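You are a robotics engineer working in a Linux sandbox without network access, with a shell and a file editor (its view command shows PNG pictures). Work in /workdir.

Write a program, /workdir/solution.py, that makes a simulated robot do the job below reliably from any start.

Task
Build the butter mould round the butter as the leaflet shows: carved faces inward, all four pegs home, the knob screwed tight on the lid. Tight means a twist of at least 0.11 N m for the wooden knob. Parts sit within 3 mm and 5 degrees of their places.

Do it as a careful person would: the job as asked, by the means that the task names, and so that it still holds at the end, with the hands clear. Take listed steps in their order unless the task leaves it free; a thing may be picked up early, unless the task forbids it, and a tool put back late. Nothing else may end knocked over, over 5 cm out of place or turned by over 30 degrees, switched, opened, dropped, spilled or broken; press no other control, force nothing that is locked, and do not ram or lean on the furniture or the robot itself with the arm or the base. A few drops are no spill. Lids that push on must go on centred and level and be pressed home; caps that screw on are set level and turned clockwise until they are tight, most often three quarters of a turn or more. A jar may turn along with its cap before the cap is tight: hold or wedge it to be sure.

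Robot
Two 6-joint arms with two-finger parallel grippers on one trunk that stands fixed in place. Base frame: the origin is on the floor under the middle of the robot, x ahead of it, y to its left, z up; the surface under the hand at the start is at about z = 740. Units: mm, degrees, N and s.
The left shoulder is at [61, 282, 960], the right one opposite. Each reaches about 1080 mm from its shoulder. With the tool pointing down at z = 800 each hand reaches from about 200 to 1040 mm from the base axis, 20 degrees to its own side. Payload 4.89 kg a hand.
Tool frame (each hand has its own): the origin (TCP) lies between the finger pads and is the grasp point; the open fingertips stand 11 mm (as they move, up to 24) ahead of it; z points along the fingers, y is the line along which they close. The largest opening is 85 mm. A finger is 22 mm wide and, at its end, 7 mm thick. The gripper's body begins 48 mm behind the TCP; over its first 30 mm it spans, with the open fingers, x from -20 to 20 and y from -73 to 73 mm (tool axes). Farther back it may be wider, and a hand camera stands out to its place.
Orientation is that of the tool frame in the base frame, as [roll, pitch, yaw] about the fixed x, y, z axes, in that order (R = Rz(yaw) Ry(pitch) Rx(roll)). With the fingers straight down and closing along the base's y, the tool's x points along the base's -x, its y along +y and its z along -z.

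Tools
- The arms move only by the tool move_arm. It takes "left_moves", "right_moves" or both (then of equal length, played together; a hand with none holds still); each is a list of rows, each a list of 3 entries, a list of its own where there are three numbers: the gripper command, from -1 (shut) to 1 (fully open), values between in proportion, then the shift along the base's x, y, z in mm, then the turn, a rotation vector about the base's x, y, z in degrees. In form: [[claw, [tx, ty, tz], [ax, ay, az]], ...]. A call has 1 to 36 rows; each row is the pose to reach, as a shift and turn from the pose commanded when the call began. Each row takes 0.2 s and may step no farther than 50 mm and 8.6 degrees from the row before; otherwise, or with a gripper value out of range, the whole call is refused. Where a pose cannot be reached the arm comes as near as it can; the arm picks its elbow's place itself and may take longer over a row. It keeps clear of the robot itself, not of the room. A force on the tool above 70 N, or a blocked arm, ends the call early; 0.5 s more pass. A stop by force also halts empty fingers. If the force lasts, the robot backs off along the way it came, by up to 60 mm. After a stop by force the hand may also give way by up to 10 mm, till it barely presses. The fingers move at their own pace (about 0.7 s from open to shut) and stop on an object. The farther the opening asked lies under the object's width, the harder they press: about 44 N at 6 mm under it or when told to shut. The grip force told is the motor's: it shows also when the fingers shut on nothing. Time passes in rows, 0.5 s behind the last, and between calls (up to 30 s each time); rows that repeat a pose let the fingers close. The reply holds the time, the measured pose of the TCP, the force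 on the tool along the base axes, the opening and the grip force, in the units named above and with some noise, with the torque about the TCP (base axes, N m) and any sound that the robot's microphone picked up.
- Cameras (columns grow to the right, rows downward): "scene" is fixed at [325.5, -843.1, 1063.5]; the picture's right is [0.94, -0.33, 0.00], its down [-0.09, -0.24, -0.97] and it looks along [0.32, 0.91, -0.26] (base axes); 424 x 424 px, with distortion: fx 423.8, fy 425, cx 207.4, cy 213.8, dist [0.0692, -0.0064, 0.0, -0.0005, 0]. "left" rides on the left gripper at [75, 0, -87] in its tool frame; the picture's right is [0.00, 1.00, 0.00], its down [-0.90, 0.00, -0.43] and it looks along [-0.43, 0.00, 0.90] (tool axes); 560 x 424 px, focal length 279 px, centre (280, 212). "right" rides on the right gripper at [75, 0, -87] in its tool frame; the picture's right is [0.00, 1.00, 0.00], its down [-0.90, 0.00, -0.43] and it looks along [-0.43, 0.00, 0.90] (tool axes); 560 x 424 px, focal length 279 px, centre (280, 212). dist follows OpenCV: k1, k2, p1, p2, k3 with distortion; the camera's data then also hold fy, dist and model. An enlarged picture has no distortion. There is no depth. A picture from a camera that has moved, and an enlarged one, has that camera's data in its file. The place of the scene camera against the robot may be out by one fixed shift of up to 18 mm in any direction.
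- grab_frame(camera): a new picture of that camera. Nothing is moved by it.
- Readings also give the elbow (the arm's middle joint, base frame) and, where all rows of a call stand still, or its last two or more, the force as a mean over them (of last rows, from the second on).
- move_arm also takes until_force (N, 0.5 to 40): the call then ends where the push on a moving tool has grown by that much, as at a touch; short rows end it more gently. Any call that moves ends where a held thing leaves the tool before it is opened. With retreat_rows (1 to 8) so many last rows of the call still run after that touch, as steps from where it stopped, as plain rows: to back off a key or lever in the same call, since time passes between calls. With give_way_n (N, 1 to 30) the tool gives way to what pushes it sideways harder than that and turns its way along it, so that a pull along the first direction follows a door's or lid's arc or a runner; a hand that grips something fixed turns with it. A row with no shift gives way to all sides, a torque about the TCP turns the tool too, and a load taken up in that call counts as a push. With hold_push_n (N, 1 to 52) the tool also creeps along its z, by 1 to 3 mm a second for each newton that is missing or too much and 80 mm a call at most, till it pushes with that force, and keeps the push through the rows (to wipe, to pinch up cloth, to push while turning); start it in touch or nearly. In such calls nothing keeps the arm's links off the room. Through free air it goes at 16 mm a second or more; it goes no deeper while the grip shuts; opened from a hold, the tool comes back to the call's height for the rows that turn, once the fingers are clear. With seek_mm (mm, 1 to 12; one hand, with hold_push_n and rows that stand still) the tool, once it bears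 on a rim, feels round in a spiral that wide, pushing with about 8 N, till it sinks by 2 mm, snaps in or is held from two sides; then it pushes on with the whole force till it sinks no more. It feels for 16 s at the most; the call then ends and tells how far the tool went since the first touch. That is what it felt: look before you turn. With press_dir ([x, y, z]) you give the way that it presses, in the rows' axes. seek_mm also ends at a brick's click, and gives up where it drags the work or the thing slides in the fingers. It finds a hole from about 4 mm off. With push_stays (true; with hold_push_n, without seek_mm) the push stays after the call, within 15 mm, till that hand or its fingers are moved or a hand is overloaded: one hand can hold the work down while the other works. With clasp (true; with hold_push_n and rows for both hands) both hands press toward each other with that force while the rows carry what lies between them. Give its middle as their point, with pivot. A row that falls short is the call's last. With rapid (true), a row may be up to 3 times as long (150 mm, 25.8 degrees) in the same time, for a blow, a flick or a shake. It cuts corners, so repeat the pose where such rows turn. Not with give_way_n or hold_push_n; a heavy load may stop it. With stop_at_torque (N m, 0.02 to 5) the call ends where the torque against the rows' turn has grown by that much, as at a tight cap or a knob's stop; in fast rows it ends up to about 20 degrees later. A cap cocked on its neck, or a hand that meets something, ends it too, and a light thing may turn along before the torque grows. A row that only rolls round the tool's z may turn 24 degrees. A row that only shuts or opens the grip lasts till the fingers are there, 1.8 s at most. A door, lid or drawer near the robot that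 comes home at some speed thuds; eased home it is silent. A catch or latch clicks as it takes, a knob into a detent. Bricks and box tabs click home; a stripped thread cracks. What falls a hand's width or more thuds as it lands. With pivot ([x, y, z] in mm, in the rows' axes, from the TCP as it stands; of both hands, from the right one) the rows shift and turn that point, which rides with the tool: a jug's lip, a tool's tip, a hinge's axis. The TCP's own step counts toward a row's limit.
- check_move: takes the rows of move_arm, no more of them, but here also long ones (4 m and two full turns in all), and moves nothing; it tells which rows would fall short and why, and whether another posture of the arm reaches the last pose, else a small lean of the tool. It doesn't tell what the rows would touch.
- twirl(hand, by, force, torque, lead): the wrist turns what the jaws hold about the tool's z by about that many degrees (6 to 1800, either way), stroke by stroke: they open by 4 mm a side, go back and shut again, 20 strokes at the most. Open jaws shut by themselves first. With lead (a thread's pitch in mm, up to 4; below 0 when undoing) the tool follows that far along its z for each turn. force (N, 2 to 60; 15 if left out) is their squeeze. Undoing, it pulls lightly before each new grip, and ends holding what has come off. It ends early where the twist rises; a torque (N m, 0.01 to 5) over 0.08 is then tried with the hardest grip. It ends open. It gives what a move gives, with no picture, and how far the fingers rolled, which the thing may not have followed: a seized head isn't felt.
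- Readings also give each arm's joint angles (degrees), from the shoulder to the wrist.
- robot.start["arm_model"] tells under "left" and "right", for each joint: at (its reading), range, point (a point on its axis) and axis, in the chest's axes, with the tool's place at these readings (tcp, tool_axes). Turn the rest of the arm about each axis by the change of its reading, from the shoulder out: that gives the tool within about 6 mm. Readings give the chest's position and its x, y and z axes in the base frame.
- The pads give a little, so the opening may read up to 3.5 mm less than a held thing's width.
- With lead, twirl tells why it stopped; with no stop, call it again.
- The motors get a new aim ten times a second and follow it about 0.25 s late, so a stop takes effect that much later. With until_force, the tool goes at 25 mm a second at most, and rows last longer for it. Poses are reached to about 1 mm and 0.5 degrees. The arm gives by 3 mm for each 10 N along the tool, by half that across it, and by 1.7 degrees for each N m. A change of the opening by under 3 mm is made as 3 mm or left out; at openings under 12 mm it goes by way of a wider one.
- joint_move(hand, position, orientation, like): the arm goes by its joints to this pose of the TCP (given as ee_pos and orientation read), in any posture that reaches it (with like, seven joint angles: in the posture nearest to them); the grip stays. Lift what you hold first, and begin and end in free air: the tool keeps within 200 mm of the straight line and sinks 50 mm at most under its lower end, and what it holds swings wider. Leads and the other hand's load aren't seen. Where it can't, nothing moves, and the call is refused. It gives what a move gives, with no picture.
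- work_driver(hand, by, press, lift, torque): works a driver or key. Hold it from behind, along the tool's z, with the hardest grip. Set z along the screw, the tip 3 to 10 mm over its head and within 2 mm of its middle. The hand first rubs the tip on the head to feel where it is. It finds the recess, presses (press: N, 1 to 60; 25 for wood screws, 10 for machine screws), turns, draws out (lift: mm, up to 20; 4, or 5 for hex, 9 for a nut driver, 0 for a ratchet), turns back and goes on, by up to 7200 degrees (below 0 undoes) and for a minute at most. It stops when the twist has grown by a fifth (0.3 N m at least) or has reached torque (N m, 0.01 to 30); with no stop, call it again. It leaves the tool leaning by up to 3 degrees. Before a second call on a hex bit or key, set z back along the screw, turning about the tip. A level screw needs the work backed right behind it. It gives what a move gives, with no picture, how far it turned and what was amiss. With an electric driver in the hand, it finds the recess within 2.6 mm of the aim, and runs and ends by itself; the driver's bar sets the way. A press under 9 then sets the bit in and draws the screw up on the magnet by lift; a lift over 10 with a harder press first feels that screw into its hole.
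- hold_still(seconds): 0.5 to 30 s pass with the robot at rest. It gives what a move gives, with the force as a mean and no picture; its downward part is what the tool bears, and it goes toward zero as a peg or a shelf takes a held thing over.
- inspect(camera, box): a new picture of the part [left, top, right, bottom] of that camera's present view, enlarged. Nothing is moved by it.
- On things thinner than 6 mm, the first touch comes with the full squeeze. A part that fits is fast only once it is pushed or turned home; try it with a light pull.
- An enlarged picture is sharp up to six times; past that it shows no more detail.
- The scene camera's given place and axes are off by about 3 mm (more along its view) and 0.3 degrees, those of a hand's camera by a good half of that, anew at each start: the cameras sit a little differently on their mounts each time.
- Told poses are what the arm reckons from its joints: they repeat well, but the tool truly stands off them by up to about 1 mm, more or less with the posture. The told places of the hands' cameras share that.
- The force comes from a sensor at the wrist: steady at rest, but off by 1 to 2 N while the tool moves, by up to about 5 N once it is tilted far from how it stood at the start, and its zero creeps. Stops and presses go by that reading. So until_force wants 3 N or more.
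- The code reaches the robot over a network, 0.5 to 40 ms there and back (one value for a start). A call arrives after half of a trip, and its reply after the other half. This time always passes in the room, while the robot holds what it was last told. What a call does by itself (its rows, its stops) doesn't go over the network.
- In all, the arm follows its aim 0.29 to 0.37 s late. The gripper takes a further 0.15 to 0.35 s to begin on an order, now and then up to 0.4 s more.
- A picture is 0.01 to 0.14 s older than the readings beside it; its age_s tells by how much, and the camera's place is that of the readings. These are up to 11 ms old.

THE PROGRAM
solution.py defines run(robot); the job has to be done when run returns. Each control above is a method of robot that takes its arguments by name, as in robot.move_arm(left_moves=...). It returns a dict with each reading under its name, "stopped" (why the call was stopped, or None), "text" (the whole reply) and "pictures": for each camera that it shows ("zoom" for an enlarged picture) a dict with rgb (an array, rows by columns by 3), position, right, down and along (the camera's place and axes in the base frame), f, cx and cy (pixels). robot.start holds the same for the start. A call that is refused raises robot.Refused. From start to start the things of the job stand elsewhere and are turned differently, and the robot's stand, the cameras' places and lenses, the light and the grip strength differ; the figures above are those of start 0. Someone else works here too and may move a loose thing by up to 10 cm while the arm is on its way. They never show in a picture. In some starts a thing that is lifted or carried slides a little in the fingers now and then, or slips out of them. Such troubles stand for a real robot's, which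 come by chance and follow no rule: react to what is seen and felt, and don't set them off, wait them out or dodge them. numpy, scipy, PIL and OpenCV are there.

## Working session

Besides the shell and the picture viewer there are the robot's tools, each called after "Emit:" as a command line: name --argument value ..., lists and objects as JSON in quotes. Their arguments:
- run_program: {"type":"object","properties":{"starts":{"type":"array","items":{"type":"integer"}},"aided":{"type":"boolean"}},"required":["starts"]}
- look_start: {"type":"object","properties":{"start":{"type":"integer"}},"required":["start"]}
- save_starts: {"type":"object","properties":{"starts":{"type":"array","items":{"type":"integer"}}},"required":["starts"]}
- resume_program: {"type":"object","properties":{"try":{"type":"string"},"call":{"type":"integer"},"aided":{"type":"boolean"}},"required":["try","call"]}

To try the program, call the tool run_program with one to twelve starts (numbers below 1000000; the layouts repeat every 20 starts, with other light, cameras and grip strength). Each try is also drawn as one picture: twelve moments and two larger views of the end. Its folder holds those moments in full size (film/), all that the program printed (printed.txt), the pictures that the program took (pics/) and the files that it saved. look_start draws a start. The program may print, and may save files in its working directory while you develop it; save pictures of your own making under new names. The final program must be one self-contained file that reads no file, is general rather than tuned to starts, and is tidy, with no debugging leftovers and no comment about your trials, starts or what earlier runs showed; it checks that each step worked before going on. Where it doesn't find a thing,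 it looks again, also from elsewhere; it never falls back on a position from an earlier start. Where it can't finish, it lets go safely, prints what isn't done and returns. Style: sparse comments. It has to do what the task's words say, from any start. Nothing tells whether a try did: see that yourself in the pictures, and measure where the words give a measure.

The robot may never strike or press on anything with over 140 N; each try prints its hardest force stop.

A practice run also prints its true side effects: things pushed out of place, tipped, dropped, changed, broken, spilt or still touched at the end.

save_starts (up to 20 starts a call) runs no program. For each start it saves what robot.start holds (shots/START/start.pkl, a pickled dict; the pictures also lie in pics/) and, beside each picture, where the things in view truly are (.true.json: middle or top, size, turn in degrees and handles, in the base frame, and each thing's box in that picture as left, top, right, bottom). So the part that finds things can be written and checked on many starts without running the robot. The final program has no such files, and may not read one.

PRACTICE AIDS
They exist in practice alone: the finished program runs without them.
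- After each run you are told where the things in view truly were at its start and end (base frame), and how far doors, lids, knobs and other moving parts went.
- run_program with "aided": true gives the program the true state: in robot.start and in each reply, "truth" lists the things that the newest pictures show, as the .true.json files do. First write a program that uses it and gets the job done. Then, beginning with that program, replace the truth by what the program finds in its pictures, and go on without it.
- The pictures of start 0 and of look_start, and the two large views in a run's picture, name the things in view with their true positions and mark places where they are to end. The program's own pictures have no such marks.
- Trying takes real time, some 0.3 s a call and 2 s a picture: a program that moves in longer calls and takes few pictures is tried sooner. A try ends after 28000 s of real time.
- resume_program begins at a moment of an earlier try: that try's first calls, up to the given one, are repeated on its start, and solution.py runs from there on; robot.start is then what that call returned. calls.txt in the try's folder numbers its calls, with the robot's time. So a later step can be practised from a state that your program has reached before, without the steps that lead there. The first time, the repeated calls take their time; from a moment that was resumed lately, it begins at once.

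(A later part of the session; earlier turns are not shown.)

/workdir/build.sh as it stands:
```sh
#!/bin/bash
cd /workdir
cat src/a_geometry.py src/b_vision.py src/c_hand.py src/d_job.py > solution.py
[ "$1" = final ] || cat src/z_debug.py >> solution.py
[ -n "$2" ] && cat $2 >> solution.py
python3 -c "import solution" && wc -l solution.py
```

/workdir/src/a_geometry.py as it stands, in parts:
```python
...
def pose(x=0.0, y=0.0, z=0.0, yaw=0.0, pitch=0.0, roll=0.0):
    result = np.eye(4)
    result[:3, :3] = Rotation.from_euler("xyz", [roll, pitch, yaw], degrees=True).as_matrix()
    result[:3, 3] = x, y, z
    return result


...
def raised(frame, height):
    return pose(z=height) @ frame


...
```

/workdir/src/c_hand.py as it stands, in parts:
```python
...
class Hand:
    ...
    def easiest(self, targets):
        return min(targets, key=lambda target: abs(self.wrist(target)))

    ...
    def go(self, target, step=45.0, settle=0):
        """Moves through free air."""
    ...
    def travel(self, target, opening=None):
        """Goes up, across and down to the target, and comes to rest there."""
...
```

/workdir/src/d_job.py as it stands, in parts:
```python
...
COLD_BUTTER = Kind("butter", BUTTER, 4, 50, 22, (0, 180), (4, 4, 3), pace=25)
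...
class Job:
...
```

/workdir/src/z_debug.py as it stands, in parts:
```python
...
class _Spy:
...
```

```bash
cd /workdir; for s in 1 6 7; do echo == $s; awk '/^> add_butter/,/^> add_side/' runs/020_start$s/printed.txt | grep -E "grip|!!|BUTTER|feel" | tail -n 14; done
```

```text
== 1
    grip 50.7 -> w 50.8 ff 0.0
    grip 48.7 -> w 48.9 ff 1.7
    grip 57.0 -> w 57.5 ff 0.0
    grip 50.0 -> w 49.7 ff 0.5
    !! call 93 t 150.3 move_arm ['stopped in row 1 (left hand): the held thing left the tool; the commanded pose is now the measured one'] 51.3 85.3
    grip 47.6 -> w 51.3 ff 0.8
    grip 47.4 -> w 48.9 ff 1.4
    grip 47.2 -> w 48.1 ff 3.0
    fit BUTTER 0.49/77 d [-0.   0.  -6.7  0.   0.   0. ] err [-0.  -0.7 -6.7] yaw 0.1 tilt 0
    fit BUTTER 0.54/61 d [-1.4 -0.  -2.1 -0.  -1.   0. ] err [-1.  -0.1 -2.1] yaw 0.1 tilt 0
    feel short 0.1  off [-0.  -0.4  0.1] F [0.4, -0.4, -2.2] call 102
    feel short 7.2 STOP off [ 0.1 -0.2  7.2] F [0.2, -1.3, -1.8] call 103
    grip 60.0 -> w 59.9 ff 0.1
    fit BUTTER 0.80/71 d [ 0.5 -0.9 -0.   0.   0.   0.1] err [0.  0.7 0. ] yaw 0.0 tilt 0
== 6
    grip 47.7 -> w 48.7 ff 1.5
    grip 57.0 -> w 56.7 ff 0.0
    grip 49.0 -> w 49.6 ff 1.2
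    !! call 102 t 168.8 move_arm ['stopped in row 1 (left hand): the held thing left the tool; the commanded pose is now the measured one'] 55.6 85.3
    grip 47.5 -> w 55.6 ff 1.7
    grip 47.3 -> w 48.7 ff 2.4
    grip 47.1 -> w 48.7 ff 2.7
    grip 46.8 -> w 48.7 ff 2.3
    fit BUTTER 0.42/76 d [ 0.  -0.  -2.9  0.  -0.   0. ] err [ 0.2  0.5 -2.8] yaw -0.3 tilt 0
    fit BUTTER 0.59/79 d [ 1.  -0.  -2.9  0.   0.6 -0. ] err [ 1.   0.2 -2.8] yaw -0.3 tilt 0
    feel short 0.6  off [ 0.3 -0.1  0.6] F [-0.7, -1.2, -2.5] call 112
    feel short 7.0 STOP off [ 0.8 -0.   7. ] F [-1.2, -1.5, -2.1] call 113
    grip 60.0 -> w 60.9 ff 0.1
    fit BUTTER 0.93/83 d [-1.2 -0.2  0.   0.   0.   0.3] err [ 0.6 -0.3  0. ] yaw -0.3 tilt 0
== 7
    grip 51.6 -> w 52.1 ff 0.0
    grip 50.0 -> w 52.1 ff 0.1
    grip 49.8 -> w 52.1 ff 0.1
    grip 49.6 -> w 52.1 ff 0.1
    grip 49.3 -> w 49.5 ff 2.1
    grip 57.0 -> w 57.8 ff 0.0
    grip 51.3 -> w 51.5 ff 0.0
    grip 49.4 -> w 49.5 ff 2.7
    fit BUTTER 0.56/68 d [-0.   0.  -0.9  0.  -0.   0. ] err [-0.7 -0.8 -0.9] yaw -0.3 tilt 0
    fit BUTTER 0.65/68 d [-0.6  0.  -0.9 -0.   0.   0. ] err [-1.3 -0.9 -0.9] yaw -0.3 tilt 0
    feel short -0.0  off [ 0.6 -0.1  0. ] F [-0.1, 0.2, -3.2] call 95
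    feel short 7.0 STOP off [ 0.7 -0.   7. ] F [-0.1, -0.6, -2.0] call 96
    grip 60.0 -> w 60.4 ff 0.0
    fit BUTTER 0.94/71 d [-0.   0.2  0.   0.   0.   0.2] err [-0.9 -0.4  0. ] yaw -0.3 tilt 0
```

```bash
cd /workdir; for s in 020_start1 020_start6 020_start7 019_start0 019_start2 019_start3; do echo == $s; awk '/^> add_butter/,/^> add_side/' runs/$s/printed.txt | grep -E "grip |!!" | sed -e 's/ *grip //; s/ -> w />/; s/ ff /\//; s/.*!! call.*left the tool.*/LEFT/' | tr '\n' ' '; echo; grep -m1 "grip 0.0" runs/$s/printed.txt; done; sed -n 38,70p runs/013_start0/printed.txt | cut -c1-200; cat runs/017_start0/printed.txt | cut -c1-900 | head -20; cat runs/018_start0/printed.txt | cut -c1-900 | head -20
```

```text
== 020_start1
57.0>57.2/0.0 51.8>52.4/0.0 50.3>50.5/1.6 57.0>57.2/0.0 51.6>52.1/0.1 50.0>50.0/1.7 57.0>56.7/0.0 51.3>52.1/0.1 50.0>50.0/1.3 57.0>56.7/0.0 51.0>51.3/0.1 49.2>52.9/0.2 LEFT 49.0>49.7/0.1 57.0>57.5/0.1 50.7>50.8/0.0 48.7>48.9/1.7 57.0>57.5/0.0 50.0>49.7/0.5 LEFT 47.6>51.3/0.8 47.4>48.9/1.4 47.2>48.1/3.0 60.0>59.9/0.1 
    grip 0.0 -> w 15.9 ff 20.4
== 020_start6
57.0>57.1/0.0 51.8>52.5/0.1 50.4>52.5/0.1 50.2>52.5/0.1 50.0>50.0/1.5 57.0>57.1/0.0 51.6>52.1/0.0 50.0>50.0/1.7 57.0>56.7/0.0 51.3>52.1/0.0 50.0>52.1/0.0 49.8>52.1/0.1 49.6>52.1/0.1 49.3>49.6/1.9 57.0>56.7/0.0 51.0>50.8/1.3 LEFT 48.7>51.7/1.3 48.5>49.1/1.7 57.0>57.1/0.0 50.7>51.2/0.1 49.1>49.1/1.7 57.0>57.1/0.1 50.0>50.0/0.0 LEFT 47.9>54.8/1.7 47.7>48.7/1.5 57.0>56.7/0.0 49.0>49.6/1.2 LEFT 47.5>55.6/1.7 47.3>48.7/2.4 47.1>48.7/2.7 46.8>48.7/2.3 60.0>60.9/0.1 
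    grip 0.0 -> w 16.0 ff 23.1
== 020_start7
57.0>57.1/0.0 51.8>52.5/0.0 50.4>52.5/0.1 50.2>52.5/0.0 50.0>50.2/2.0 57.0>56.8/0.0 51.6>52.1/0.0 50.0>52.1/0.1 49.8>52.1/0.1 49.6>52.1/0.1 49.3>49.5/2.1 57.0>57.8/0.0 51.3>51.5/0.0 49.4>49.5/2.7 60.0>60.4/0.0 
    grip 0.0 -> w 15.8 ff 32.3
== 019_start0
LEFT 
== 019_start2

== 019_start3

  hold 48.4 6.2 [-0.6, -0.1, 2.9]
  open 49 dz 10 w 48.4 ff 4.8 F [-0.6, 0.3, -3.2] z [537.5, 343.8, 796.6] None
  hold 48.4 5.0 [-0.6, 0.3, -3.2] [-0.04, -0.09, 0.01]
  open 49 dz -10 w 48.4 ff 5.0 F [-0.5, 0.2, -1.3] z [537.5, 344.0, 787.1] None
  open 60 dz 0 w 60.4 ff 0.1 F [-0.5, 0.3, 0.3] z [537.5, 344.0, 786.3] None
48.5
  open 48.5 dz 0 w 49.2 ff 3.0 F [-0.4, 0.3, 0.4] z [537.5, 344.0, 786.4] None
  hold 49.2 3.3 [-0.5, 0.2, 0.7]
  open 48.5 dz 10 w 49.2 ff 2.8 F [-0.6, 0.6, -3.2] z [537.0, 344.2, 796.5] None
  hold 49.2 3.3 [-0.8, 0.4, -3.2] [-0.06, -0.1, 0.01]
  open 48.5 dz -10 w 49.2 ff 2.9 F [-0.2, 0.3, -2.5] z [537.4, 344.0, 786.5] None
  open 60 dz 0 w 60.0 ff 0.0 F [-0.3, 0.3, 0.3] z [537.4, 344.0, 786.5] None
48
  open 48 dz 0 w 49.2 ff 3.5 F [0.1, 0.2, 0.6] z [537.4, 344.0, 786.6] None
  hold 49.2 3.5 [-0.3, 0.4, 0.7]
  open 48 dz 10 w 48.8 ff 3.2 F [0.2, 0.1, -3.0] z [537.0, 343.9, 795.9] None
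  hold 48.8 3.5 [0.1, 0.1, -2.9] [-0.02, 0.0, 0.01]
  open 48 dz -10 w 48.8 ff 3.7 F [-0.3, 0.2, -2.0] z [537.3, 344.0, 786.8] None
  open 60 dz 0 w 60.0 ff 0.1 F [-0.3, 0.3, 0.0] z [537.3, 344.0, 786.8] None
47.5
  open 47.5 dz 0 w 48.0 ff 7.1 F [-0.1, 0.2, 0.3] z [537.4, 343.9, 786.9] None
  hold 48.0 7.1 [-0.1, 0.0, 0.2]
  open 47.5 dz 10 w 48.0 ff 7.1 F [-0.3, 0.1, -2.9] z [537.0, 344.2, 796.1] None
  hold 48.0 7.3 [-0.2, 0.1, -2.9] [-0.02, -0.04, 0.01]
  open 47.5 dz -10 w 48.0 ff 7.1 F [-0.3, 0.1, -2.6] z [537.2, 344.0, 786.9] None
  open 60 dz 0 w 60.0 ff 0.0 F [-0.3, -0.2, 0.3] z [537.2, 344.0, 786.9] None
52 52.4>50.0/2.0/1.6 51.6>49.6/2.8/1.6 52.4>50.0/1.6/1.6 52.0>52.0/0.0/0.9 52.0>52.0/0.1/0.9 52.0>52.0/0.3/0.9 52.0>52.0/0.1/0.9 52.0>52.0/0.1/0.9 52.0>52.0/0.1/0.9 52.0>52.0/0.1/0.9 52.0>52.0/0.1/0.9 52.0>52.0/0.0/0.9 52.0>52.0/0.0/0.8 52.0>52.0/0.0/0.9 52.0>52.0/0.1/0.9 52.0>52.0/0.1/0.9 52.0>52.0/0.1/0.9 52.0>52.0/0.0/0.9 52.0>52.0/0.1/0.9 52.0>52.0/0.0/0.9 52.0>52.0/0.0/0.9 52.0>52.0/0.0/0.9 52.0>52.0/0.1/1.0 52.0>52.0/0.0/0.9 52.0>52.0/0.0/0.9 52.0>52.0/0.0/0.9 52.0>52.0/0.0/0.9 52.0>52.0/0.1/0.9 52.0>52.0/0.1/0.9 52.0>52.0/0.0/0.9 52.0>52.0/0.1/0.9 52.0>52.0/0.1/0.9 52.0>52.0/0.1/1.0 52.0>52.0/0.1/0.9 52.0>52.0/0.0/0.9
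51.3 52.0>52.0/0.1/0.9 52.0>52.0/0.0/0.9 52.0>52.0/0.1/0.9 52.0>52.0/0.1/0.9 52.0>52.0/0.0/0.9 52.0>52.0/0.2/0.9 52.0>52.0/0.0/0.9 52.0>52.0/0.1/0.9 52.0>52.0/0.2/0.9 52.0>52.0/0.0/0.9 52.0>52.0/0.1/0.9 52.0>52.0/0.1/0.9 52.0>52.0/0.0/0.9 52.0>52.0/0.0/0.9 52.0>52.0/0.1/0.9 52.0>52.0/0.0/0.9 52.0>52.0/0.0/0.9 52.0>52.0/0.1/0.9 52.0>52.0/0.0/0.9 52.0>52.0/0.0/0.9 52.0>52.0/0.1/0.9 52.0>52.0/0.0/0.9 52.0>52.0/0.0/0.9 52.0>52.0/0.1/0.9 52.0>52.0/0.0/0.9 52.0>52.0/0.0/0.9 52.0>52.0/0.0/0.9 52.0>52.0/0.1/0.9 52.0>52.0/0.1/0.9 52.0>52.0/0.0/0.9 52.0>52.0/0.1/0.9 52.0>52.0/0.1/0.9 52.0>52.0/0.0/0.9 52.0>52.0/0.1/1.0 52.0>52.0/0.0/0.9
51.8 52.4>50.0/2.0/1.6 51.6>49.6/2.8/1.6 52.4>50.0/1.6/1.6 52.0>49.6/2.7/1.6 51.6>49.2/3.2/1.6 52.4>49.6/2.1/1.6 51.6>49.6/2.4/1.6 52.4>50.0/1.9/1.6 52.0>49.6/2.8/1.6 51.6>49.2/3.5/1.6 52.0>49.6/2.5/1.6 51.6>49.6/2.8/1.6 52.4>50.0/2.1/1.6 51.6>49.6/2.5/1.6 52.4>50.0/1.4/1.6 52.0>49.6/2.5/1.6 51.6>49.2/2.8/1.6 52.4>49.6/2.5/1.6 51.6>49.6/2.4/1.6 52.4>50.0/1.5/1.6 52.0>49.6/3.0/1.6 51.6>49.2/2.4/1.6 52.0>49.6/2.0/1.6 51.6>49.6/2.5/1.6 52.4>50.0/1.8/1.6 52.0>49.6/2.9/1.6 51.6>49.2/3.5/1.6 52.0>49.6/2.4/1.6 51.6>49.6/3.0/1.6 52.4>50.0/1.8/1.6 52.0>49.6/3.2/1.6 51.6>49.2/2.8/1.6 52.0>49.6/2.6/1.6 51.6>49.6/3.2/1.6 52.4>50.0/1.9/1.6
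51 50.8>48.4/5.8/1.3 51.2>49.2/4.0/1.6 51.2>49.2/3.4/1.6 50.8>48.8/4.2/1.6 50.8>48.4/5.7/1.1 51.2>49.2/3.7/1.6 51.2>49.2/3.7/1.6 50.8>48.8/4.1/1.7 50.8>48.4/5.9/1.3 51.2>49.2/3.3/1.6 51.2>49.2/3.1/1.6 50.8>48.4/0.0/1.9 STOP
```

```bash
cd /workdir; cat > tmp/x1.py <<'EOF'


def run(robot):
    import time
    def row(o, dz=0.0): return [o / 42.5 - 1, [0, 0, dz], [0, 0, 0]]
    def rd(r): return '%.2f:%.1f/%.1f' % (r['t'] - t0, r['left_grip_width'], r['left_finger_force'])
    r = robot.check_move(left_moves=[row(57)])
    print(r.keys(), r['text'])
    r = robot.grab_frame(camera='scene')
    print(r.keys(), r['text'])
    s = 1
    for ask in (49.5, 49.5, 49, 48.2, 48.2, 47.3):
        r = robot.move_arm(left_moves=[row(57)])
        t0 = r['t']; s = -s
        r = robot.move_arm(left_moves=[row(ask, 0.6 * s)])
        out = [rd(r)]
        for k in range(12):
            time.sleep(0.06)
            r = robot.grab_frame(camera='scene')
            if 'left_grip_width' in r: out.append(rd(r))
        r = robot.hold_still(seconds=1); out.append(rd(r))
        r = robot.move_arm(left_moves=[row(ask)]); out.append(rd(r))
        print(ask, *out)
    robot.move_arm(left_moves=[row(64)])
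EOF
./build.sh debug tmp/x1.py; sed -n 70,78p runs/020_start4/calls.txt | cut -c1-200
```

```text
1231 solution.py
70 120.6 s move_arm
71 122.2 s move_arm
72 122.2 s inspect
73 123.6 s move_arm
74 126.0 s move_arm
75 127.3 s move_arm
76 128.3 s move_arm
77 129.7 s move_arm
78 130.9 s move_arm
```

Emit:
resume_program --try "020_start4" --call 74

```text
start 4: the program ran to its end; ended at 161 s after 99 calls; force stops 0; side effects: none; picture: runs/021_start4/film.png
truly, at the start (base frame, mm): marble bed middle [553.0, 5.0, 756.0], turned -29.0 degrees; end board middle [442.0, -236.0, 785.0], turned 0.0 degrees; carved side middle [598.0, 272.0, 785.0], turned -110.0 degrees; end board middle [498.0, -236.0, 785.0], turned 0.0 degrees; carved side middle [651.0, 254.0, 785.0], turned -110.0 degrees; locking peg middle [706.0, -183.0, 785.0], turned -88.0 degrees; locking peg middle [707.0, -231.0, 785.0], turned -88.0 degrees; locking peg middle [708.0, -279.0, 785.0], turned -88.0 degrees; locking peg middle [710.0, -327.0, 785.0], turned -88.0 degrees; cold butter middle [409.0, 250.0, 771.0], turned -78.0 degrees; mould lid middle [551.0, -387.0, 757.0], turned -11.0 degrees; wooden knob middle [757.0, -484.0, 759.0], turned 177.0 degrees; short draining stand middle [470.0, -236.0, 750.0], turned -90.0 degrees; peg block middle [708.0, -255.0, 760.0], turned -88.0 degrees; long draining stand middle [625.0, 263.0, 750.0], turned -110.0 degrees; blue dish middle [409.0, 250.0, 746.0], turned -78.0 degrees
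truly, at the end (base frame, mm): marble bed middle [553.0, 5.0, 756.0], turned -29.0 degrees; end board middle [494.0, 38.0, 800.0], turned -29.0 degrees; carved side middle [598.0, 272.0, 785.0], turned -110.0 degrees; end board middle [612.0, -27.0, 800.0], turned -28.0 degrees; carved side middle [651.0, 254.0, 785.0], turned -110.0 degrees; locking peg middle [706.0, -183.0, 785.0], turned -88.0 degrees; locking peg middle [707.0, -231.0, 785.0], turned -88.0 degrees; locking peg middle [708.0, -279.0, 785.0], turned -88.0 degrees; locking peg middle [710.0, -327.0, 785.0], turned -88.0 degrees; cold butter middle [410.0, 250.0, 771.0], turned -78.0 degrees; mould lid middle [551.0, -387.0, 757.0], turned -11.0 degrees; wooden knob middle [757.0, -484.0, 759.0], turned 177.0 degrees; blue dish middle [409.0, 250.0, 746.0], turned -78.0 degrees; long draining stand middle [625.0, 263.0, 750.0], turned -110.0 degrees; short draining stand middle [470.0, -236.0, 750.0], turned -90.0 degrees
dict_keys(['stopped', 'text', 'every row is in reach', 'pictures']) every row is in reach
dict_keys(['stopped', 'text', 'taken', 'pictures']) taken
49.5 1.00:50.1/1.8 3.30:50.1/2.2 4.20:50.1/2.3
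49.5 1.60:52.1/0.0 4.00:49.3/0.6 4.80:49.3/0.2
49 1.20:49.3/0.0 3.60:49.3/0.3 4.40:49.3/0.3
48.2 1.20:48.4/0.7 3.60:48.7/0.9 4.40:48.7/1.2
48.2 1.20:48.7/0.4 3.60:48.7/1.0 4.40:48.7/0.5
47.3 1.40:47.6/3.2 3.70:47.6/3.0 4.50:47.6/3.6
```

```bash
cd /workdir; cat > tmp/x1.py <<'EOF'


def run(robot):
    def row(o, dz=0.0): return [o / 42.5 - 1, [0, 0, dz], [0, 0, 0]]
    st = dict(t=0)
    def mv(*rows):
        r = robot.move_arm(left_moves=list(rows)); dt = r['t'] - st['t']; st['t'] = r['t']
        st['w'], st['f'] = r['left_grip_width'], r['left_finger_force']
        return '%.1f/%.1f/%.1fs%s' % (r['left_grip_width'], r['left_finger_force'], dt, '!' if r['stopped'] else '')
    for deep, last in ((48.2, 49.2), (47.2, 48.7), (47.2, 48.4), (46.2, 48.2)):
        out = []
        for k in range(8):
            mv(row(57, 3))
            a = mv(row(deep, -1.5), row(last, -3))
            b = mv(row(last))
            out.append(a + '>' + b)
            if st['w'] + st['f'] / 2.5 < 50: break
        print(deep, last, *out)
    robot.move_arm(left_moves=[row(64)])
EOF
./build.sh debug tmp/x1.py
```

```text
1226 solution.py
```

Emit:
resume_program --try "020_start4" --call 74

```text
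start 4: the program ran to its end; ended at 183 s after 43 calls; force stops 0; side effects: none; picture: runs/022_start4/film.png
truly, at the start (base frame, mm): marble bed middle [553.0, 5.0, 756.0], turned -29.0 degrees; end board middle [442.0, -236.0, 785.0], turned 0.0 degrees; carved side middle [598.0, 272.0, 785.0], turned -110.0 degrees; end board middle [498.0, -236.0, 785.0], turned 0.0 degrees; carved side middle [651.0, 254.0, 785.0], turned -110.0 degrees; locking peg middle [706.0, -183.0, 785.0], turned -88.0 degrees; locking peg middle [707.0, -231.0, 785.0], turned -88.0 degrees; locking peg middle [708.0, -279.0, 785.0], turned -88.0 degrees; locking peg middle [710.0, -327.0, 785.0], turned -88.0 degrees; cold butter middle [409.0, 250.0, 771.0], turned -78.0 degrees; mould lid middle [551.0, -387.0, 757.0], turned -11.0 degrees; wooden knob middle [757.0, -484.0, 759.0], turned 177.0 degrees; short draining stand middle [470.0, -236.0, 750.0], turned -90.0 degrees; peg block middle [708.0, -255.0, 760.0], turned -88.0 degrees; long draining stand middle [625.0, 263.0, 750.0], turned -110.0 degrees; blue dish middle [409.0, 250.0, 746.0], turned -78.0 degrees
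truly, at the end (base frame, mm): marble bed middle [553.0, 5.0, 756.0], turned -29.0 degrees; end board middle [494.0, 38.0, 800.0], turned -29.0 degrees; carved side middle [598.0, 272.0, 785.0], turned -110.0 degrees; end board middle [612.0, -27.0, 800.0], turned -28.0 degrees; carved side middle [651.0, 254.0, 785.0], turned -110.0 degrees; locking peg middle [706.0, -183.0, 785.0], turned -88.0 degrees; locking peg middle [707.0, -231.0, 785.0], turned -88.0 degrees; locking peg middle [708.0, -279.0, 785.0], turned -88.0 degrees; locking peg middle [710.0, -327.0, 785.0], turned -88.0 degrees; cold butter middle [410.0, 251.0, 771.0], turned -78.0 degrees; mould lid middle [551.0, -387.0, 757.0], turned -11.0 degrees; wooden knob middle [757.0, -484.0, 759.0], turned 177.0 degrees; blue dish middle [410.0, 250.0, 746.0], turned -78.0 degrees; long draining stand middle [625.0, 263.0, 750.0], turned -110.0 degrees; short draining stand middle [470.0, -236.0, 750.0], turned -90.0 degrees
48.2 49.2 50.4/2.5/1.6s>50.4/2.3/0.8s 50.4/2.3/1.6s>50.4/3.0/0.8s 49.3/3.7/1.6s>49.3/3.7/0.9s 50.1/1.7/1.6s>50.1/2.6/0.9s 50.4/3.6/1.8s>50.4/2.6/0.8s 50.7/3.1/1.6s>50.4/3.3/0.8s 50.7/0.0/2.5s>50.7/0.1/0.8s 50.1/0.5/1.6s>50.1/0.6/0.8s
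47.2 48.7 49.6/0.9/1.6s>49.3/1.2/0.8s
47.2 48.4 49.3/2.2/1.6s>49.3/2.3/0.8s 49.6/3.9/1.6s>49.6/3.4/0.8s 50.1/2.9/1.6s>49.6/3.2/0.8s 45.9/18.1/1.6s>48.4/0.1/0.6s!
46.2 48.2 48.7/0.6/1.6s>48.7/0.4/0.9s
```

```bash
cd /workdir; cat > tmp/x1.py <<'EOF'


def run(robot):
    def row(o, dz=0.0): return [o / 42.5 - 1, [0, 0, dz], [0, 0, 0]]
    st = dict(t=robot.start['t'])
    def fmt(r):
        dt = r['t'] - st['t']; st['t'] = r['t']
        st['w'], st['f'] = r['right_grip_width'], r['right_finger_force']
        return '%.1f/%.1f/%.1fs%s' % (st['w'], st['f'], dt, '!' if r['stopped'] else '')
    def mv(*rows): return fmt(robot.move_arm(right_moves=list(rows)))
    print(mv(row(10)))
    for ask in np.arange(18, 13.9, -0.4):
        out = []
        for k in range(2):
            mv(row(26))
            out.append(mv(row(ask)) + '>' + fmt(robot.hold_still(seconds=1)))
        print('%.1f' % ask, *out)
    for pre in (20.5, 20, 19.5, 19, 18.5, 18):
        out = []
        for d in (1.6, 2.0, 2.4, 2.8):
            mv(row(26)); a = mv(row(pre))
            out.append(a[:4] + '>' + mv(row(pre - d)))
        print('pre', pre, *out)
    robot.move_arm(right_moves=[row(30)])
EOF
./build.sh debug tmp/x1.py
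```

```text
1231 solution.py
```

Emit:
resume_program --try "020_start4" --call 50

```text
start 4: the program ran to its end; ended at 265 s after 140 calls; force stops 0; side effects: none; picture: runs/023_start4/film.png
truly, at the start (base frame, mm): marble bed middle [553.0, 5.0, 756.0], turned -29.0 degrees; end board middle [442.0, -236.0, 785.0], turned 0.0 degrees; carved side middle [598.0, 272.0, 785.0], turned -110.0 degrees; end board middle [498.0, -236.0, 785.0], turned 0.0 degrees; carved side middle [651.0, 254.0, 785.0], turned -110.0 degrees; locking peg middle [706.0, -183.0, 785.0], turned -88.0 degrees; locking peg middle [707.0, -231.0, 785.0], turned -88.0 degrees; locking peg middle [708.0, -279.0, 785.0], turned -88.0 degrees; locking peg middle [710.0, -327.0, 785.0], turned -88.0 degrees; cold butter middle [409.0, 250.0, 771.0], turned -78.0 degrees; mould lid middle [551.0, -387.0, 757.0], turned -11.0 degrees; wooden knob middle [757.0, -484.0, 759.0], turned 177.0 degrees; short draining stand middle [470.0, -236.0, 750.0], turned -90.0 degrees; peg block middle [708.0, -255.0, 760.0], turned -88.0 degrees; long draining stand middle [625.0, 263.0, 750.0], turned -110.0 degrees; blue dish middle [409.0, 250.0, 746.0], turned -78.0 degrees
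truly, at the end (base frame, mm): marble bed middle [553.0, 5.0, 756.0], turned -29.0 degrees; end board middle [494.0, 38.0, 800.0], turned -29.0 degrees; carved side middle [598.0, 272.0, 785.0], turned -110.0 degrees; end board middle [499.0, -236.0, 785.0], turned 0.0 degrees; carved side middle [651.0, 254.0, 785.0], turned -110.0 degrees; locking peg middle [706.0, -183.0, 785.0], turned -88.0 degrees; locking peg middle [707.0, -231.0, 785.0], turned -88.0 degrees; locking peg middle [708.0, -279.0, 785.0], turned -88.0 degrees; locking peg middle [710.0, -327.0, 785.0], turned -88.0 degrees; cold butter middle [409.0, 250.0, 771.0], turned -78.0 degrees; mould lid middle [551.0, -387.0, 757.0], turned -11.0 degrees; wooden knob middle [757.0, -484.0, 759.0], turned 177.0 degrees; short draining stand middle [470.0, -236.0, 750.0], turned -90.0 degrees; peg block middle [708.0, -255.0, 760.0], turned -88.0 degrees; leaflet middle [869.0, -77.0, 873.0], turned -96.0 degrees; blue dish middle [409.0, 250.0, 746.0], turned -78.0 degrees
16.0/21.3/1.8s
18.0 17.9/0.1/1.2s>17.9/0.1/1.5s 17.9/0.1/1.2s>17.9/0.1/1.5s
17.6 17.1/0.1/1.2s>17.1/0.2/1.6s 17.1/0.2/1.0s>17.1/0.1/1.5s
17.2 17.1/0.0/1.2s>17.1/0.2/1.5s 17.1/0.1/1.0s>17.1/0.2/1.5s
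16.8 17.1/0.0/1.2s>17.1/0.0/1.5s 17.1/0.1/1.2s>17.1/0.1/1.5s
16.4 16.5/0.2/1.2s>16.5/0.2/1.5s 16.5/0.5/1.3s>16.5/0.0/1.5s
16.0 16.5/0.2/1.2s>16.5/0.2/1.5s 16.5/0.0/1.2s>16.5/0.1/1.5s
15.6 16.0/1.4/1.2s>16.0/1.0/1.5s 16.0/0.0/1.2s>16.0/0.4/1.5s
15.2 16.0/2.0/1.2s>16.0/2.8/1.5s 16.0/2.5/1.2s>16.0/2.2/1.5s
14.8 16.0/16.1/1.3s>16.0/15.5/1.5s 16.0/3.4/1.2s>16.0/3.8/1.5s
14.4 16.0/15.9/1.4s>16.0/15.3/1.5s 16.0/15.3/1.4s>16.0/16.0/1.5s
14.0 16.0/15.5/1.2s>16.0/16.0/1.5s 16.0/15.7/1.5s>16.0/15.6/1.5s
pre 20.5 20.4>20.4/0.0/0.8s 20.4>20.4/0.0/0.8s 20.4>17.1/0.0/1.5s 20.4>17.1/0.0/1.5s
pre 20 20.4>17.1/0.1/1.4s 20.4>17.1/0.0/1.4s 20.4>17.1/0.1/1.4s 20.4>17.1/0.1/1.4s
pre 19.5 19.3>19.3/0.1/0.9s 19.3>19.3/0.0/0.8s 19.3>16.5/0.0/1.4s 19.3>16.5/0.1/1.5s
pre 19 19.3>16.5/0.3/1.5s 19.3>16.5/0.3/1.5s 19.3>16.5/0.6/1.5s 19.3>16.5/0.1/1.4s
pre 18.5 18.5>18.5/0.1/0.8s 18.5>16.0/1.2/1.5s 18.8>16.0/0.1/1.5s 18.8>16.0/0.8/1.4s
pre 18 17.9>17.9/0.0/0.8s 17.9>16.0/2.5/1.5s 17.9>16.0/2.4/1.5s 17.9>16.0/2.0/1.5s
```

```bash
cd /workdir; cat > tmp/x1.py <<'EOF'


def run(robot):
    def row(o, dz=0.0): return [o / 42.5 - 1, [0, 0, dz], [0, 0, 0]]
    st = dict(t=robot.start['t'])
    def fmt(r):
        dt = r['t'] - st['t']; st['t'] = r['t']
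        st['w'], st['f'] = r['left_grip_width'], r['left_finger_force']
        return '%.1f/%.1f/%.1fs%s' % (st['w'], st['f'], dt, '!' if r['stopped'] else '')
    def mv(*rows): return fmt(robot.move_arm(left_moves=list(rows)))
    c = 50.7
    for k in range(30):
        mv(row(c + 6))
        ask = c - 2.2
        a = mv(row(ask)); b = fmt(robot.hold_still(seconds=0.5))
        c = min(c, st['w'] + st['f'] / 2.5 + 0.3) if st['f'] > 0.8 else c - 1.5
        print('%.1f' % ask, a, b, 'c %.1f' % c, end=' | ')
        if c < 48: break
    robot.move_arm(left_moves=[row(64)])
EOF
./build.sh debug tmp/x1.py
```

```text
1226 solution.py
```

Emit:
resume_program --try "020_start4" --call 74

```text
start 4: the program ran to its end; ended at 230 s after 91 calls; force stops 0; side effects: none; picture: runs/024_start4/film.png
truly, at the start (base frame, mm): marble bed middle [553.0, 5.0, 756.0], turned -29.0 degrees; end board middle [442.0, -236.0, 785.0], turned 0.0 degrees; carved side middle [598.0, 272.0, 785.0], turned -110.0 degrees; end board middle [498.0, -236.0, 785.0], turned 0.0 degrees; carved side middle [651.0, 254.0, 785.0], turned -110.0 degrees; locking peg middle [706.0, -183.0, 785.0], turned -88.0 degrees; locking peg middle [707.0, -231.0, 785.0], turned -88.0 degrees; locking peg middle [708.0, -279.0, 785.0], turned -88.0 degrees; locking peg middle [710.0, -327.0, 785.0], turned -88.0 degrees; cold butter middle [409.0, 250.0, 771.0], turned -78.0 degrees; mould lid middle [551.0, -387.0, 757.0], turned -11.0 degrees; wooden knob middle [757.0, -484.0, 759.0], turned 177.0 degrees; short draining stand middle [470.0, -236.0, 750.0], turned -90.0 degrees; peg block middle [708.0, -255.0, 760.0], turned -88.0 degrees; long draining stand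 middle [625.0, 263.0, 750.0], turned -110.0 degrees; blue dish middle [409.0, 250.0, 746.0], turned -78.0 degrees
truly, at the end (base frame, mm): marble bed middle [553.0, 5.0, 756.0], turned -29.0 degrees; end board middle [494.0, 38.0, 800.0], turned -29.0 degrees; carved side middle [598.0, 272.0, 785.0], turned -110.0 degrees; end board middle [612.0, -27.0, 800.0], turned -28.0 degrees; carved side middle [651.0, 254.0, 785.0], turned -110.0 degrees; locking peg middle [706.0, -183.0, 785.0], turned -88.0 degrees; locking peg middle [707.0, -231.0, 785.0], turned -88.0 degrees; locking peg middle [708.0, -279.0, 785.0], turned -88.0 degrees; locking peg middle [710.0, -327.0, 785.0], turned -88.0 degrees; cold butter middle [410.0, 250.0, 771.0], turned -78.0 degrees; mould lid middle [551.0, -387.0, 757.0], turned -11.0 degrees; wooden knob middle [757.0, -484.0, 759.0], turned 177.0 degrees; blue dish middle [409.0, 250.0, 746.0], turned -78.0 degrees; long draining stand middle [625.0, 263.0, 750.0], turned -110.0 degrees; short draining stand middle [470.0, -236.0, 750.0], turned -90.0 degrees
48.5 49.6/2.7/1.2s 49.6/2.6/1.0s c 50.7 | 48.5 49.6/2.6/1.2s 49.6/2.6/1.0s c 50.7 | 48.5 49.6/3.0/1.2s 49.6/2.2/1.0s c 50.7 | 48.5 49.6/2.6/1.2s 49.6/2.3/1.0s c 50.7 | 48.5 49.6/2.7/1.3s 49.6/2.7/1.0s c 50.7 | 48.5 49.6/2.2/1.0s 49.6/2.5/1.0s c 50.7 | 48.5 49.6/2.5/1.2s 49.6/2.3/1.0s c 50.7 | 48.5 49.6/2.7/1.2s 49.6/2.7/1.0s c 50.7 | 48.5 49.6/2.2/1.2s 49.6/2.2/1.0s c 50.7 | 48.5 49.6/2.8/1.0s 49.6/2.6/1.0s c 50.7 | 48.5 49.6/2.9/1.2s 49.6/2.6/1.0s c 50.7 | 48.5 49.6/2.7/1.3s 49.6/2.9/1.0s c 50.7 | 48.5 49.6/2.8/1.2s 49.6/2.3/1.0s c 50.7 | 48.5 49.6/2.4/1.2s 49.6/3.2/1.0s c 50.7 | 48.5 49.6/2.2/1.2s 49.6/2.1/1.0s c 50.7 | 48.5 49.6/2.2/1.4s 49.6/2.8/1.0s c 50.7 | 48.5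 49.6/2.6/1.2s 49.6/2.2/1.0s c 50.7 | 48.5 49.6/2.4/1.2s 49.6/2.4/1.0s c 50.7 | 48.5 49.6/1.9/1.3s 49.6/2.2/1.0s c 50.7 | 48.5 49.6/2.4/1.2s 49.6/2.8/1.0s c 50.7 | 48.5 49.6/2.7/1.3s 49.6/2.6/1.0s c 50.7 | 48.5 49.6/2.3/1.2s 49.6/2.6/1.0s c 50.7 | 48.5 49.6/2.5/1.2s 49.6/2.6/1.0s c 50.7 | 48.5 49.6/2.8/1.2s 49.6/2.3/1.0s c 50.7 | 48.5 49.6/2.6/1.0s 49.6/2.2/1.0s c 50.7 | 48.5 49.6/2.2/1.1s 49.6/2.9/1.0s c 50.7 | 48.5 49.6/2.3/1.2s 49.6/3.0/1.0s c 50.7 | 48.5 49.6/2.3/1.2s 49.6/2.3/1.0s c 50.7 | 48.5 49.6/2.3/1.2s 49.6/2.4/1.0s c 50.7 | 48.5 49.6/3.1/1.2s 49.6/2.1/1.0s c 50.7 |
```

```bash
cd /workdir; cat > tmp/x1.py <<'EOF'


def run(robot):
    def row(o, dz=0.0): return [o / 42.5 - 1, [0, 0, dz], [0, 0, 0]]
    st = dict(t=robot.start['t'])
    def fmt(r):
        dt = r['t'] - st['t']; st['t'] = r['t']
        st['w'], st['f'] = r['left_grip_width'], r['left_finger_force']
        return '%.1f/%.1f/%.1f%s' % (st['w'], st['f'], dt, '!' if r['stopped'] else '')
    def mv(*rows): return fmt(robot.move_arm(left_moves=list(rows)))
    for ask in np.arange(48.3, 44, -0.3):
        out = []
        for k in range(4):
            mv(row(57))
            out.append(mv(row(ask)))
            if st['w'] + st['f'] / 2.5 < 47.7: break
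        print('%.1f' % ask, *out)
        if st['w'] + st['f'] / 2.5 < 47.7: break
    robot.move_arm(left_moves=[row(64)])
EOF
./build.sh debug tmp/x1.py
```

```text
1226 solution.py
```

Emit:
resume_program --try "020_start4" --call 74

```text
start 4: the program ran to its end; ended at 145 s after 15 calls; force stops 0; side effects: none; picture: runs/025_start4/film.png
truly, at the start (base frame, mm): marble bed middle [553.0, 5.0, 756.0], turned -29.0 degrees; end board middle [442.0, -236.0, 785.0], turned 0.0 degrees; carved side middle [598.0, 272.0, 785.0], turned -110.0 degrees; end board middle [498.0, -236.0, 785.0], turned 0.0 degrees; carved side middle [651.0, 254.0, 785.0], turned -110.0 degrees; locking peg middle [706.0, -183.0, 785.0], turned -88.0 degrees; locking peg middle [707.0, -231.0, 785.0], turned -88.0 degrees; locking peg middle [708.0, -279.0, 785.0], turned -88.0 degrees; locking peg middle [710.0, -327.0, 785.0], turned -88.0 degrees; cold butter middle [409.0, 250.0, 771.0], turned -78.0 degrees; mould lid middle [551.0, -387.0, 757.0], turned -11.0 degrees; wooden knob middle [757.0, -484.0, 759.0], turned 177.0 degrees; short draining stand middle [470.0, -236.0, 750.0], turned -90.0 degrees; peg block middle [708.0, -255.0, 760.0], turned -88.0 degrees; long draining stand middle [625.0, 263.0, 750.0], turned -110.0 degrees; blue dish middle [409.0, 250.0, 746.0], turned -78.0 degrees
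truly, at the end (base frame, mm): marble bed middle [553.0, 5.0, 756.0], turned -29.0 degrees; end board middle [494.0, 38.0, 800.0], turned -29.0 degrees; carved side middle [598.0, 272.0, 785.0], turned -110.0 degrees; end board middle [612.0, -27.0, 800.0], turned -28.0 degrees; carved side middle [651.0, 254.0, 785.0], turned -110.0 degrees; locking peg middle [706.0, -183.0, 785.0], turned -88.0 degrees; locking peg middle [707.0, -231.0, 785.0], turned -88.0 degrees; locking peg middle [708.0, -279.0, 785.0], turned -88.0 degrees; locking peg middle [710.0, -327.0, 785.0], turned -88.0 degrees; cold butter middle [410.0, 250.0, 771.0], turned -78.0 degrees; mould lid middle [551.0, -387.0, 757.0], turned -11.0 degrees; wooden knob middle [757.0, -484.0, 759.0], turned 177.0 degrees; blue dish middle [409.0, 250.0, 746.0], turned -78.0 degrees; long draining stand middle [625.0, 263.0, 750.0], turned -110.0 degrees; short draining stand middle [470.0, -236.0, 750.0], turned -90.0 degrees
48.3 49.6/2.7/1.2 49.6/3.0/1.2 49.6/2.6/1.2 49.6/2.2/1.2
48.0 49.3/3.7/1.3 49.3/2.8/1.2 47.6/0.1/2.1
```

```bash
cd /workdir; cat > tmp/x1.py <<'EOF'


def run(robot):
    def row(o, dz=0.0): return [o / 42.5 - 1, [0, 0, dz], [0, 0, 0]]
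    st = dict(t=robot.start['t'])
    def fmt(r):
        dt = r['t'] - st['t']; st['t'] = r['t']
        st['w'], st['f'] = r['left_grip_width'], r['left_finger_force']
        return '%.1f/%.1f/%.1f%s' % (st['w'], st['f'], dt, '!' if r['stopped'] else '')
    def mv(*rows): return fmt(robot.move_arm(left_moves=list(rows)))
    for ask in (47, 47, 47, 46, 46, 46):
        mv(row(57))
        print(ask, mv(row(ask)), fmt(robot.hold_still(seconds=0.5)), end=' | ')
    robot.move_arm(left_moves=[row(64)])
    robot.move_arm(left_moves=[row(64, 30), row(64, 60)])
    robot.grab_frame(camera='left')
EOF
./build.sh debug tmp/x1.py
```

```text
1223 solution.py
```

Emit:
resume_program --try "020_start4" --call 74

```text
start 4: the program ran to its end; ended at 149 s after 21 calls; force stops 0; side effects: none; picture: runs/026_start4/film.png
truly, at the start (base frame, mm): marble bed middle [553.0, 5.0, 756.0], turned -29.0 degrees; end board middle [442.0, -236.0, 785.0], turned 0.0 degrees; carved side middle [598.0, 272.0, 785.0], turned -110.0 degrees; end board middle [498.0, -236.0, 785.0], turned 0.0 degrees; carved side middle [651.0, 254.0, 785.0], turned -110.0 degrees; locking peg middle [706.0, -183.0, 785.0], turned -88.0 degrees; locking peg middle [707.0, -231.0, 785.0], turned -88.0 degrees; locking peg middle [708.0, -279.0, 785.0], turned -88.0 degrees; locking peg middle [710.0, -327.0, 785.0], turned -88.0 degrees; cold butter middle [409.0, 250.0, 771.0], turned -78.0 degrees; mould lid middle [551.0, -387.0, 757.0], turned -11.0 degrees; wooden knob middle [757.0, -484.0, 759.0], turned 177.0 degrees; short draining stand middle [470.0, -236.0, 750.0], turned -90.0 degrees; peg block middle [708.0, -255.0, 760.0], turned -88.0 degrees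; long draining stand middle [625.0, 263.0, 750.0], turned -110.0 degrees; blue dish middle [409.0, 250.0, 746.0], turned -78.0 degrees
truly, at the end (base frame, mm): marble bed middle [553.0, 5.0, 756.0], turned -29.0 degrees; end board middle [494.0, 38.0, 800.0], turned -29.0 degrees; carved side middle [598.0, 272.0, 785.0], turned -110.0 degrees; end board middle [612.0, -27.0, 800.0], turned -28.0 degrees; carved side middle [651.0, 254.0, 785.0], turned -110.0 degrees; locking peg middle [706.0, -183.0, 785.0], turned -88.0 degrees; locking peg middle [707.0, -231.0, 785.0], turned -88.0 degrees; locking peg middle [708.0, -279.0, 785.0], turned -88.0 degrees; locking peg middle [710.0, -327.0, 785.0], turned -88.0 degrees; cold butter middle [410.0, 250.0, 771.0], turned -78.0 degrees; mould lid middle [551.0, -387.0, 757.0], turned -11.0 degrees; wooden knob middle [757.0, -484.0, 759.0], turned 177.0 degrees; blue dish middle [409.0, 250.0, 746.0], turned -78.0 degrees; long draining stand middle [625.0, 263.0, 750.0], turned -110.0 degrees; short draining stand middle [470.0, -236.0, 750.0], turned -90.0 degrees
47 48.7/3.9/1.2 48.7/3.9/1.0 | 47 48.7/4.6/1.2 48.7/4.6/1.0 | 47 48.7/4.5/1.2 48.7/4.4/1.0 | 46 48.4/6.9/1.2 48.4/7.0/1.0 | 46 48.4/7.5/1.3 48.4/6.5/1.0 | 46 47.9/7.1/1.2 48.4/6.5/1.0 |
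```

```bash
cd /workdir; cat > tmp/x1.py <<'EOF'


def run(robot):
    job = Job(_Spy(robot)); hand = job.hands['left']
    t = [t for t in robot.start['truth'] if t['name'] == 'cold butter'][0]
    at = pose(*t['centre'][:2], 744, t['yaw'])
    target = hand.easiest([at @ g for g in COLD_BUTTER.grasps])
    hand.travel(raised(target, 60), 64)
    hand.go(target, 15, settle=1)
    def row(o, dz=0.0): return [o / 42.5 - 1, [0, 0, dz], [0, 0, 0]]
    st = dict(t=0)
    def fmt(r):
        dt = r['t'] - st['t']; st['t'] = r['t']
        st['w'], st['f'] = r['left_grip_width'], r['left_finger_force']
        return '%.1f/%.1f%s' % (st['w'], st['f'], '!' if r['stopped'] else '')
    def mv(*rows): return fmt(robot.move_arm(left_moves=list(rows)))
    for pre, ask in ((64, 47), (57, 47), (64, 46.6), (64, 47.4)):
        out = []
        for k in range(10):
            mv(row(pre))
            out.append(mv(row(ask)))
        print(pre, ask, *out)
    mv(row(64)); print(mv(row(0)))
    mv(row(64))
EOF
./build.sh debug tmp/x1.py; sed -i 's/    mv(row(64)); print(mv(row(0)))//' tmp/x1.py; ./build.sh debug tmp/x1.py
```

```text
1231 solution.py
1231 solution.py
```

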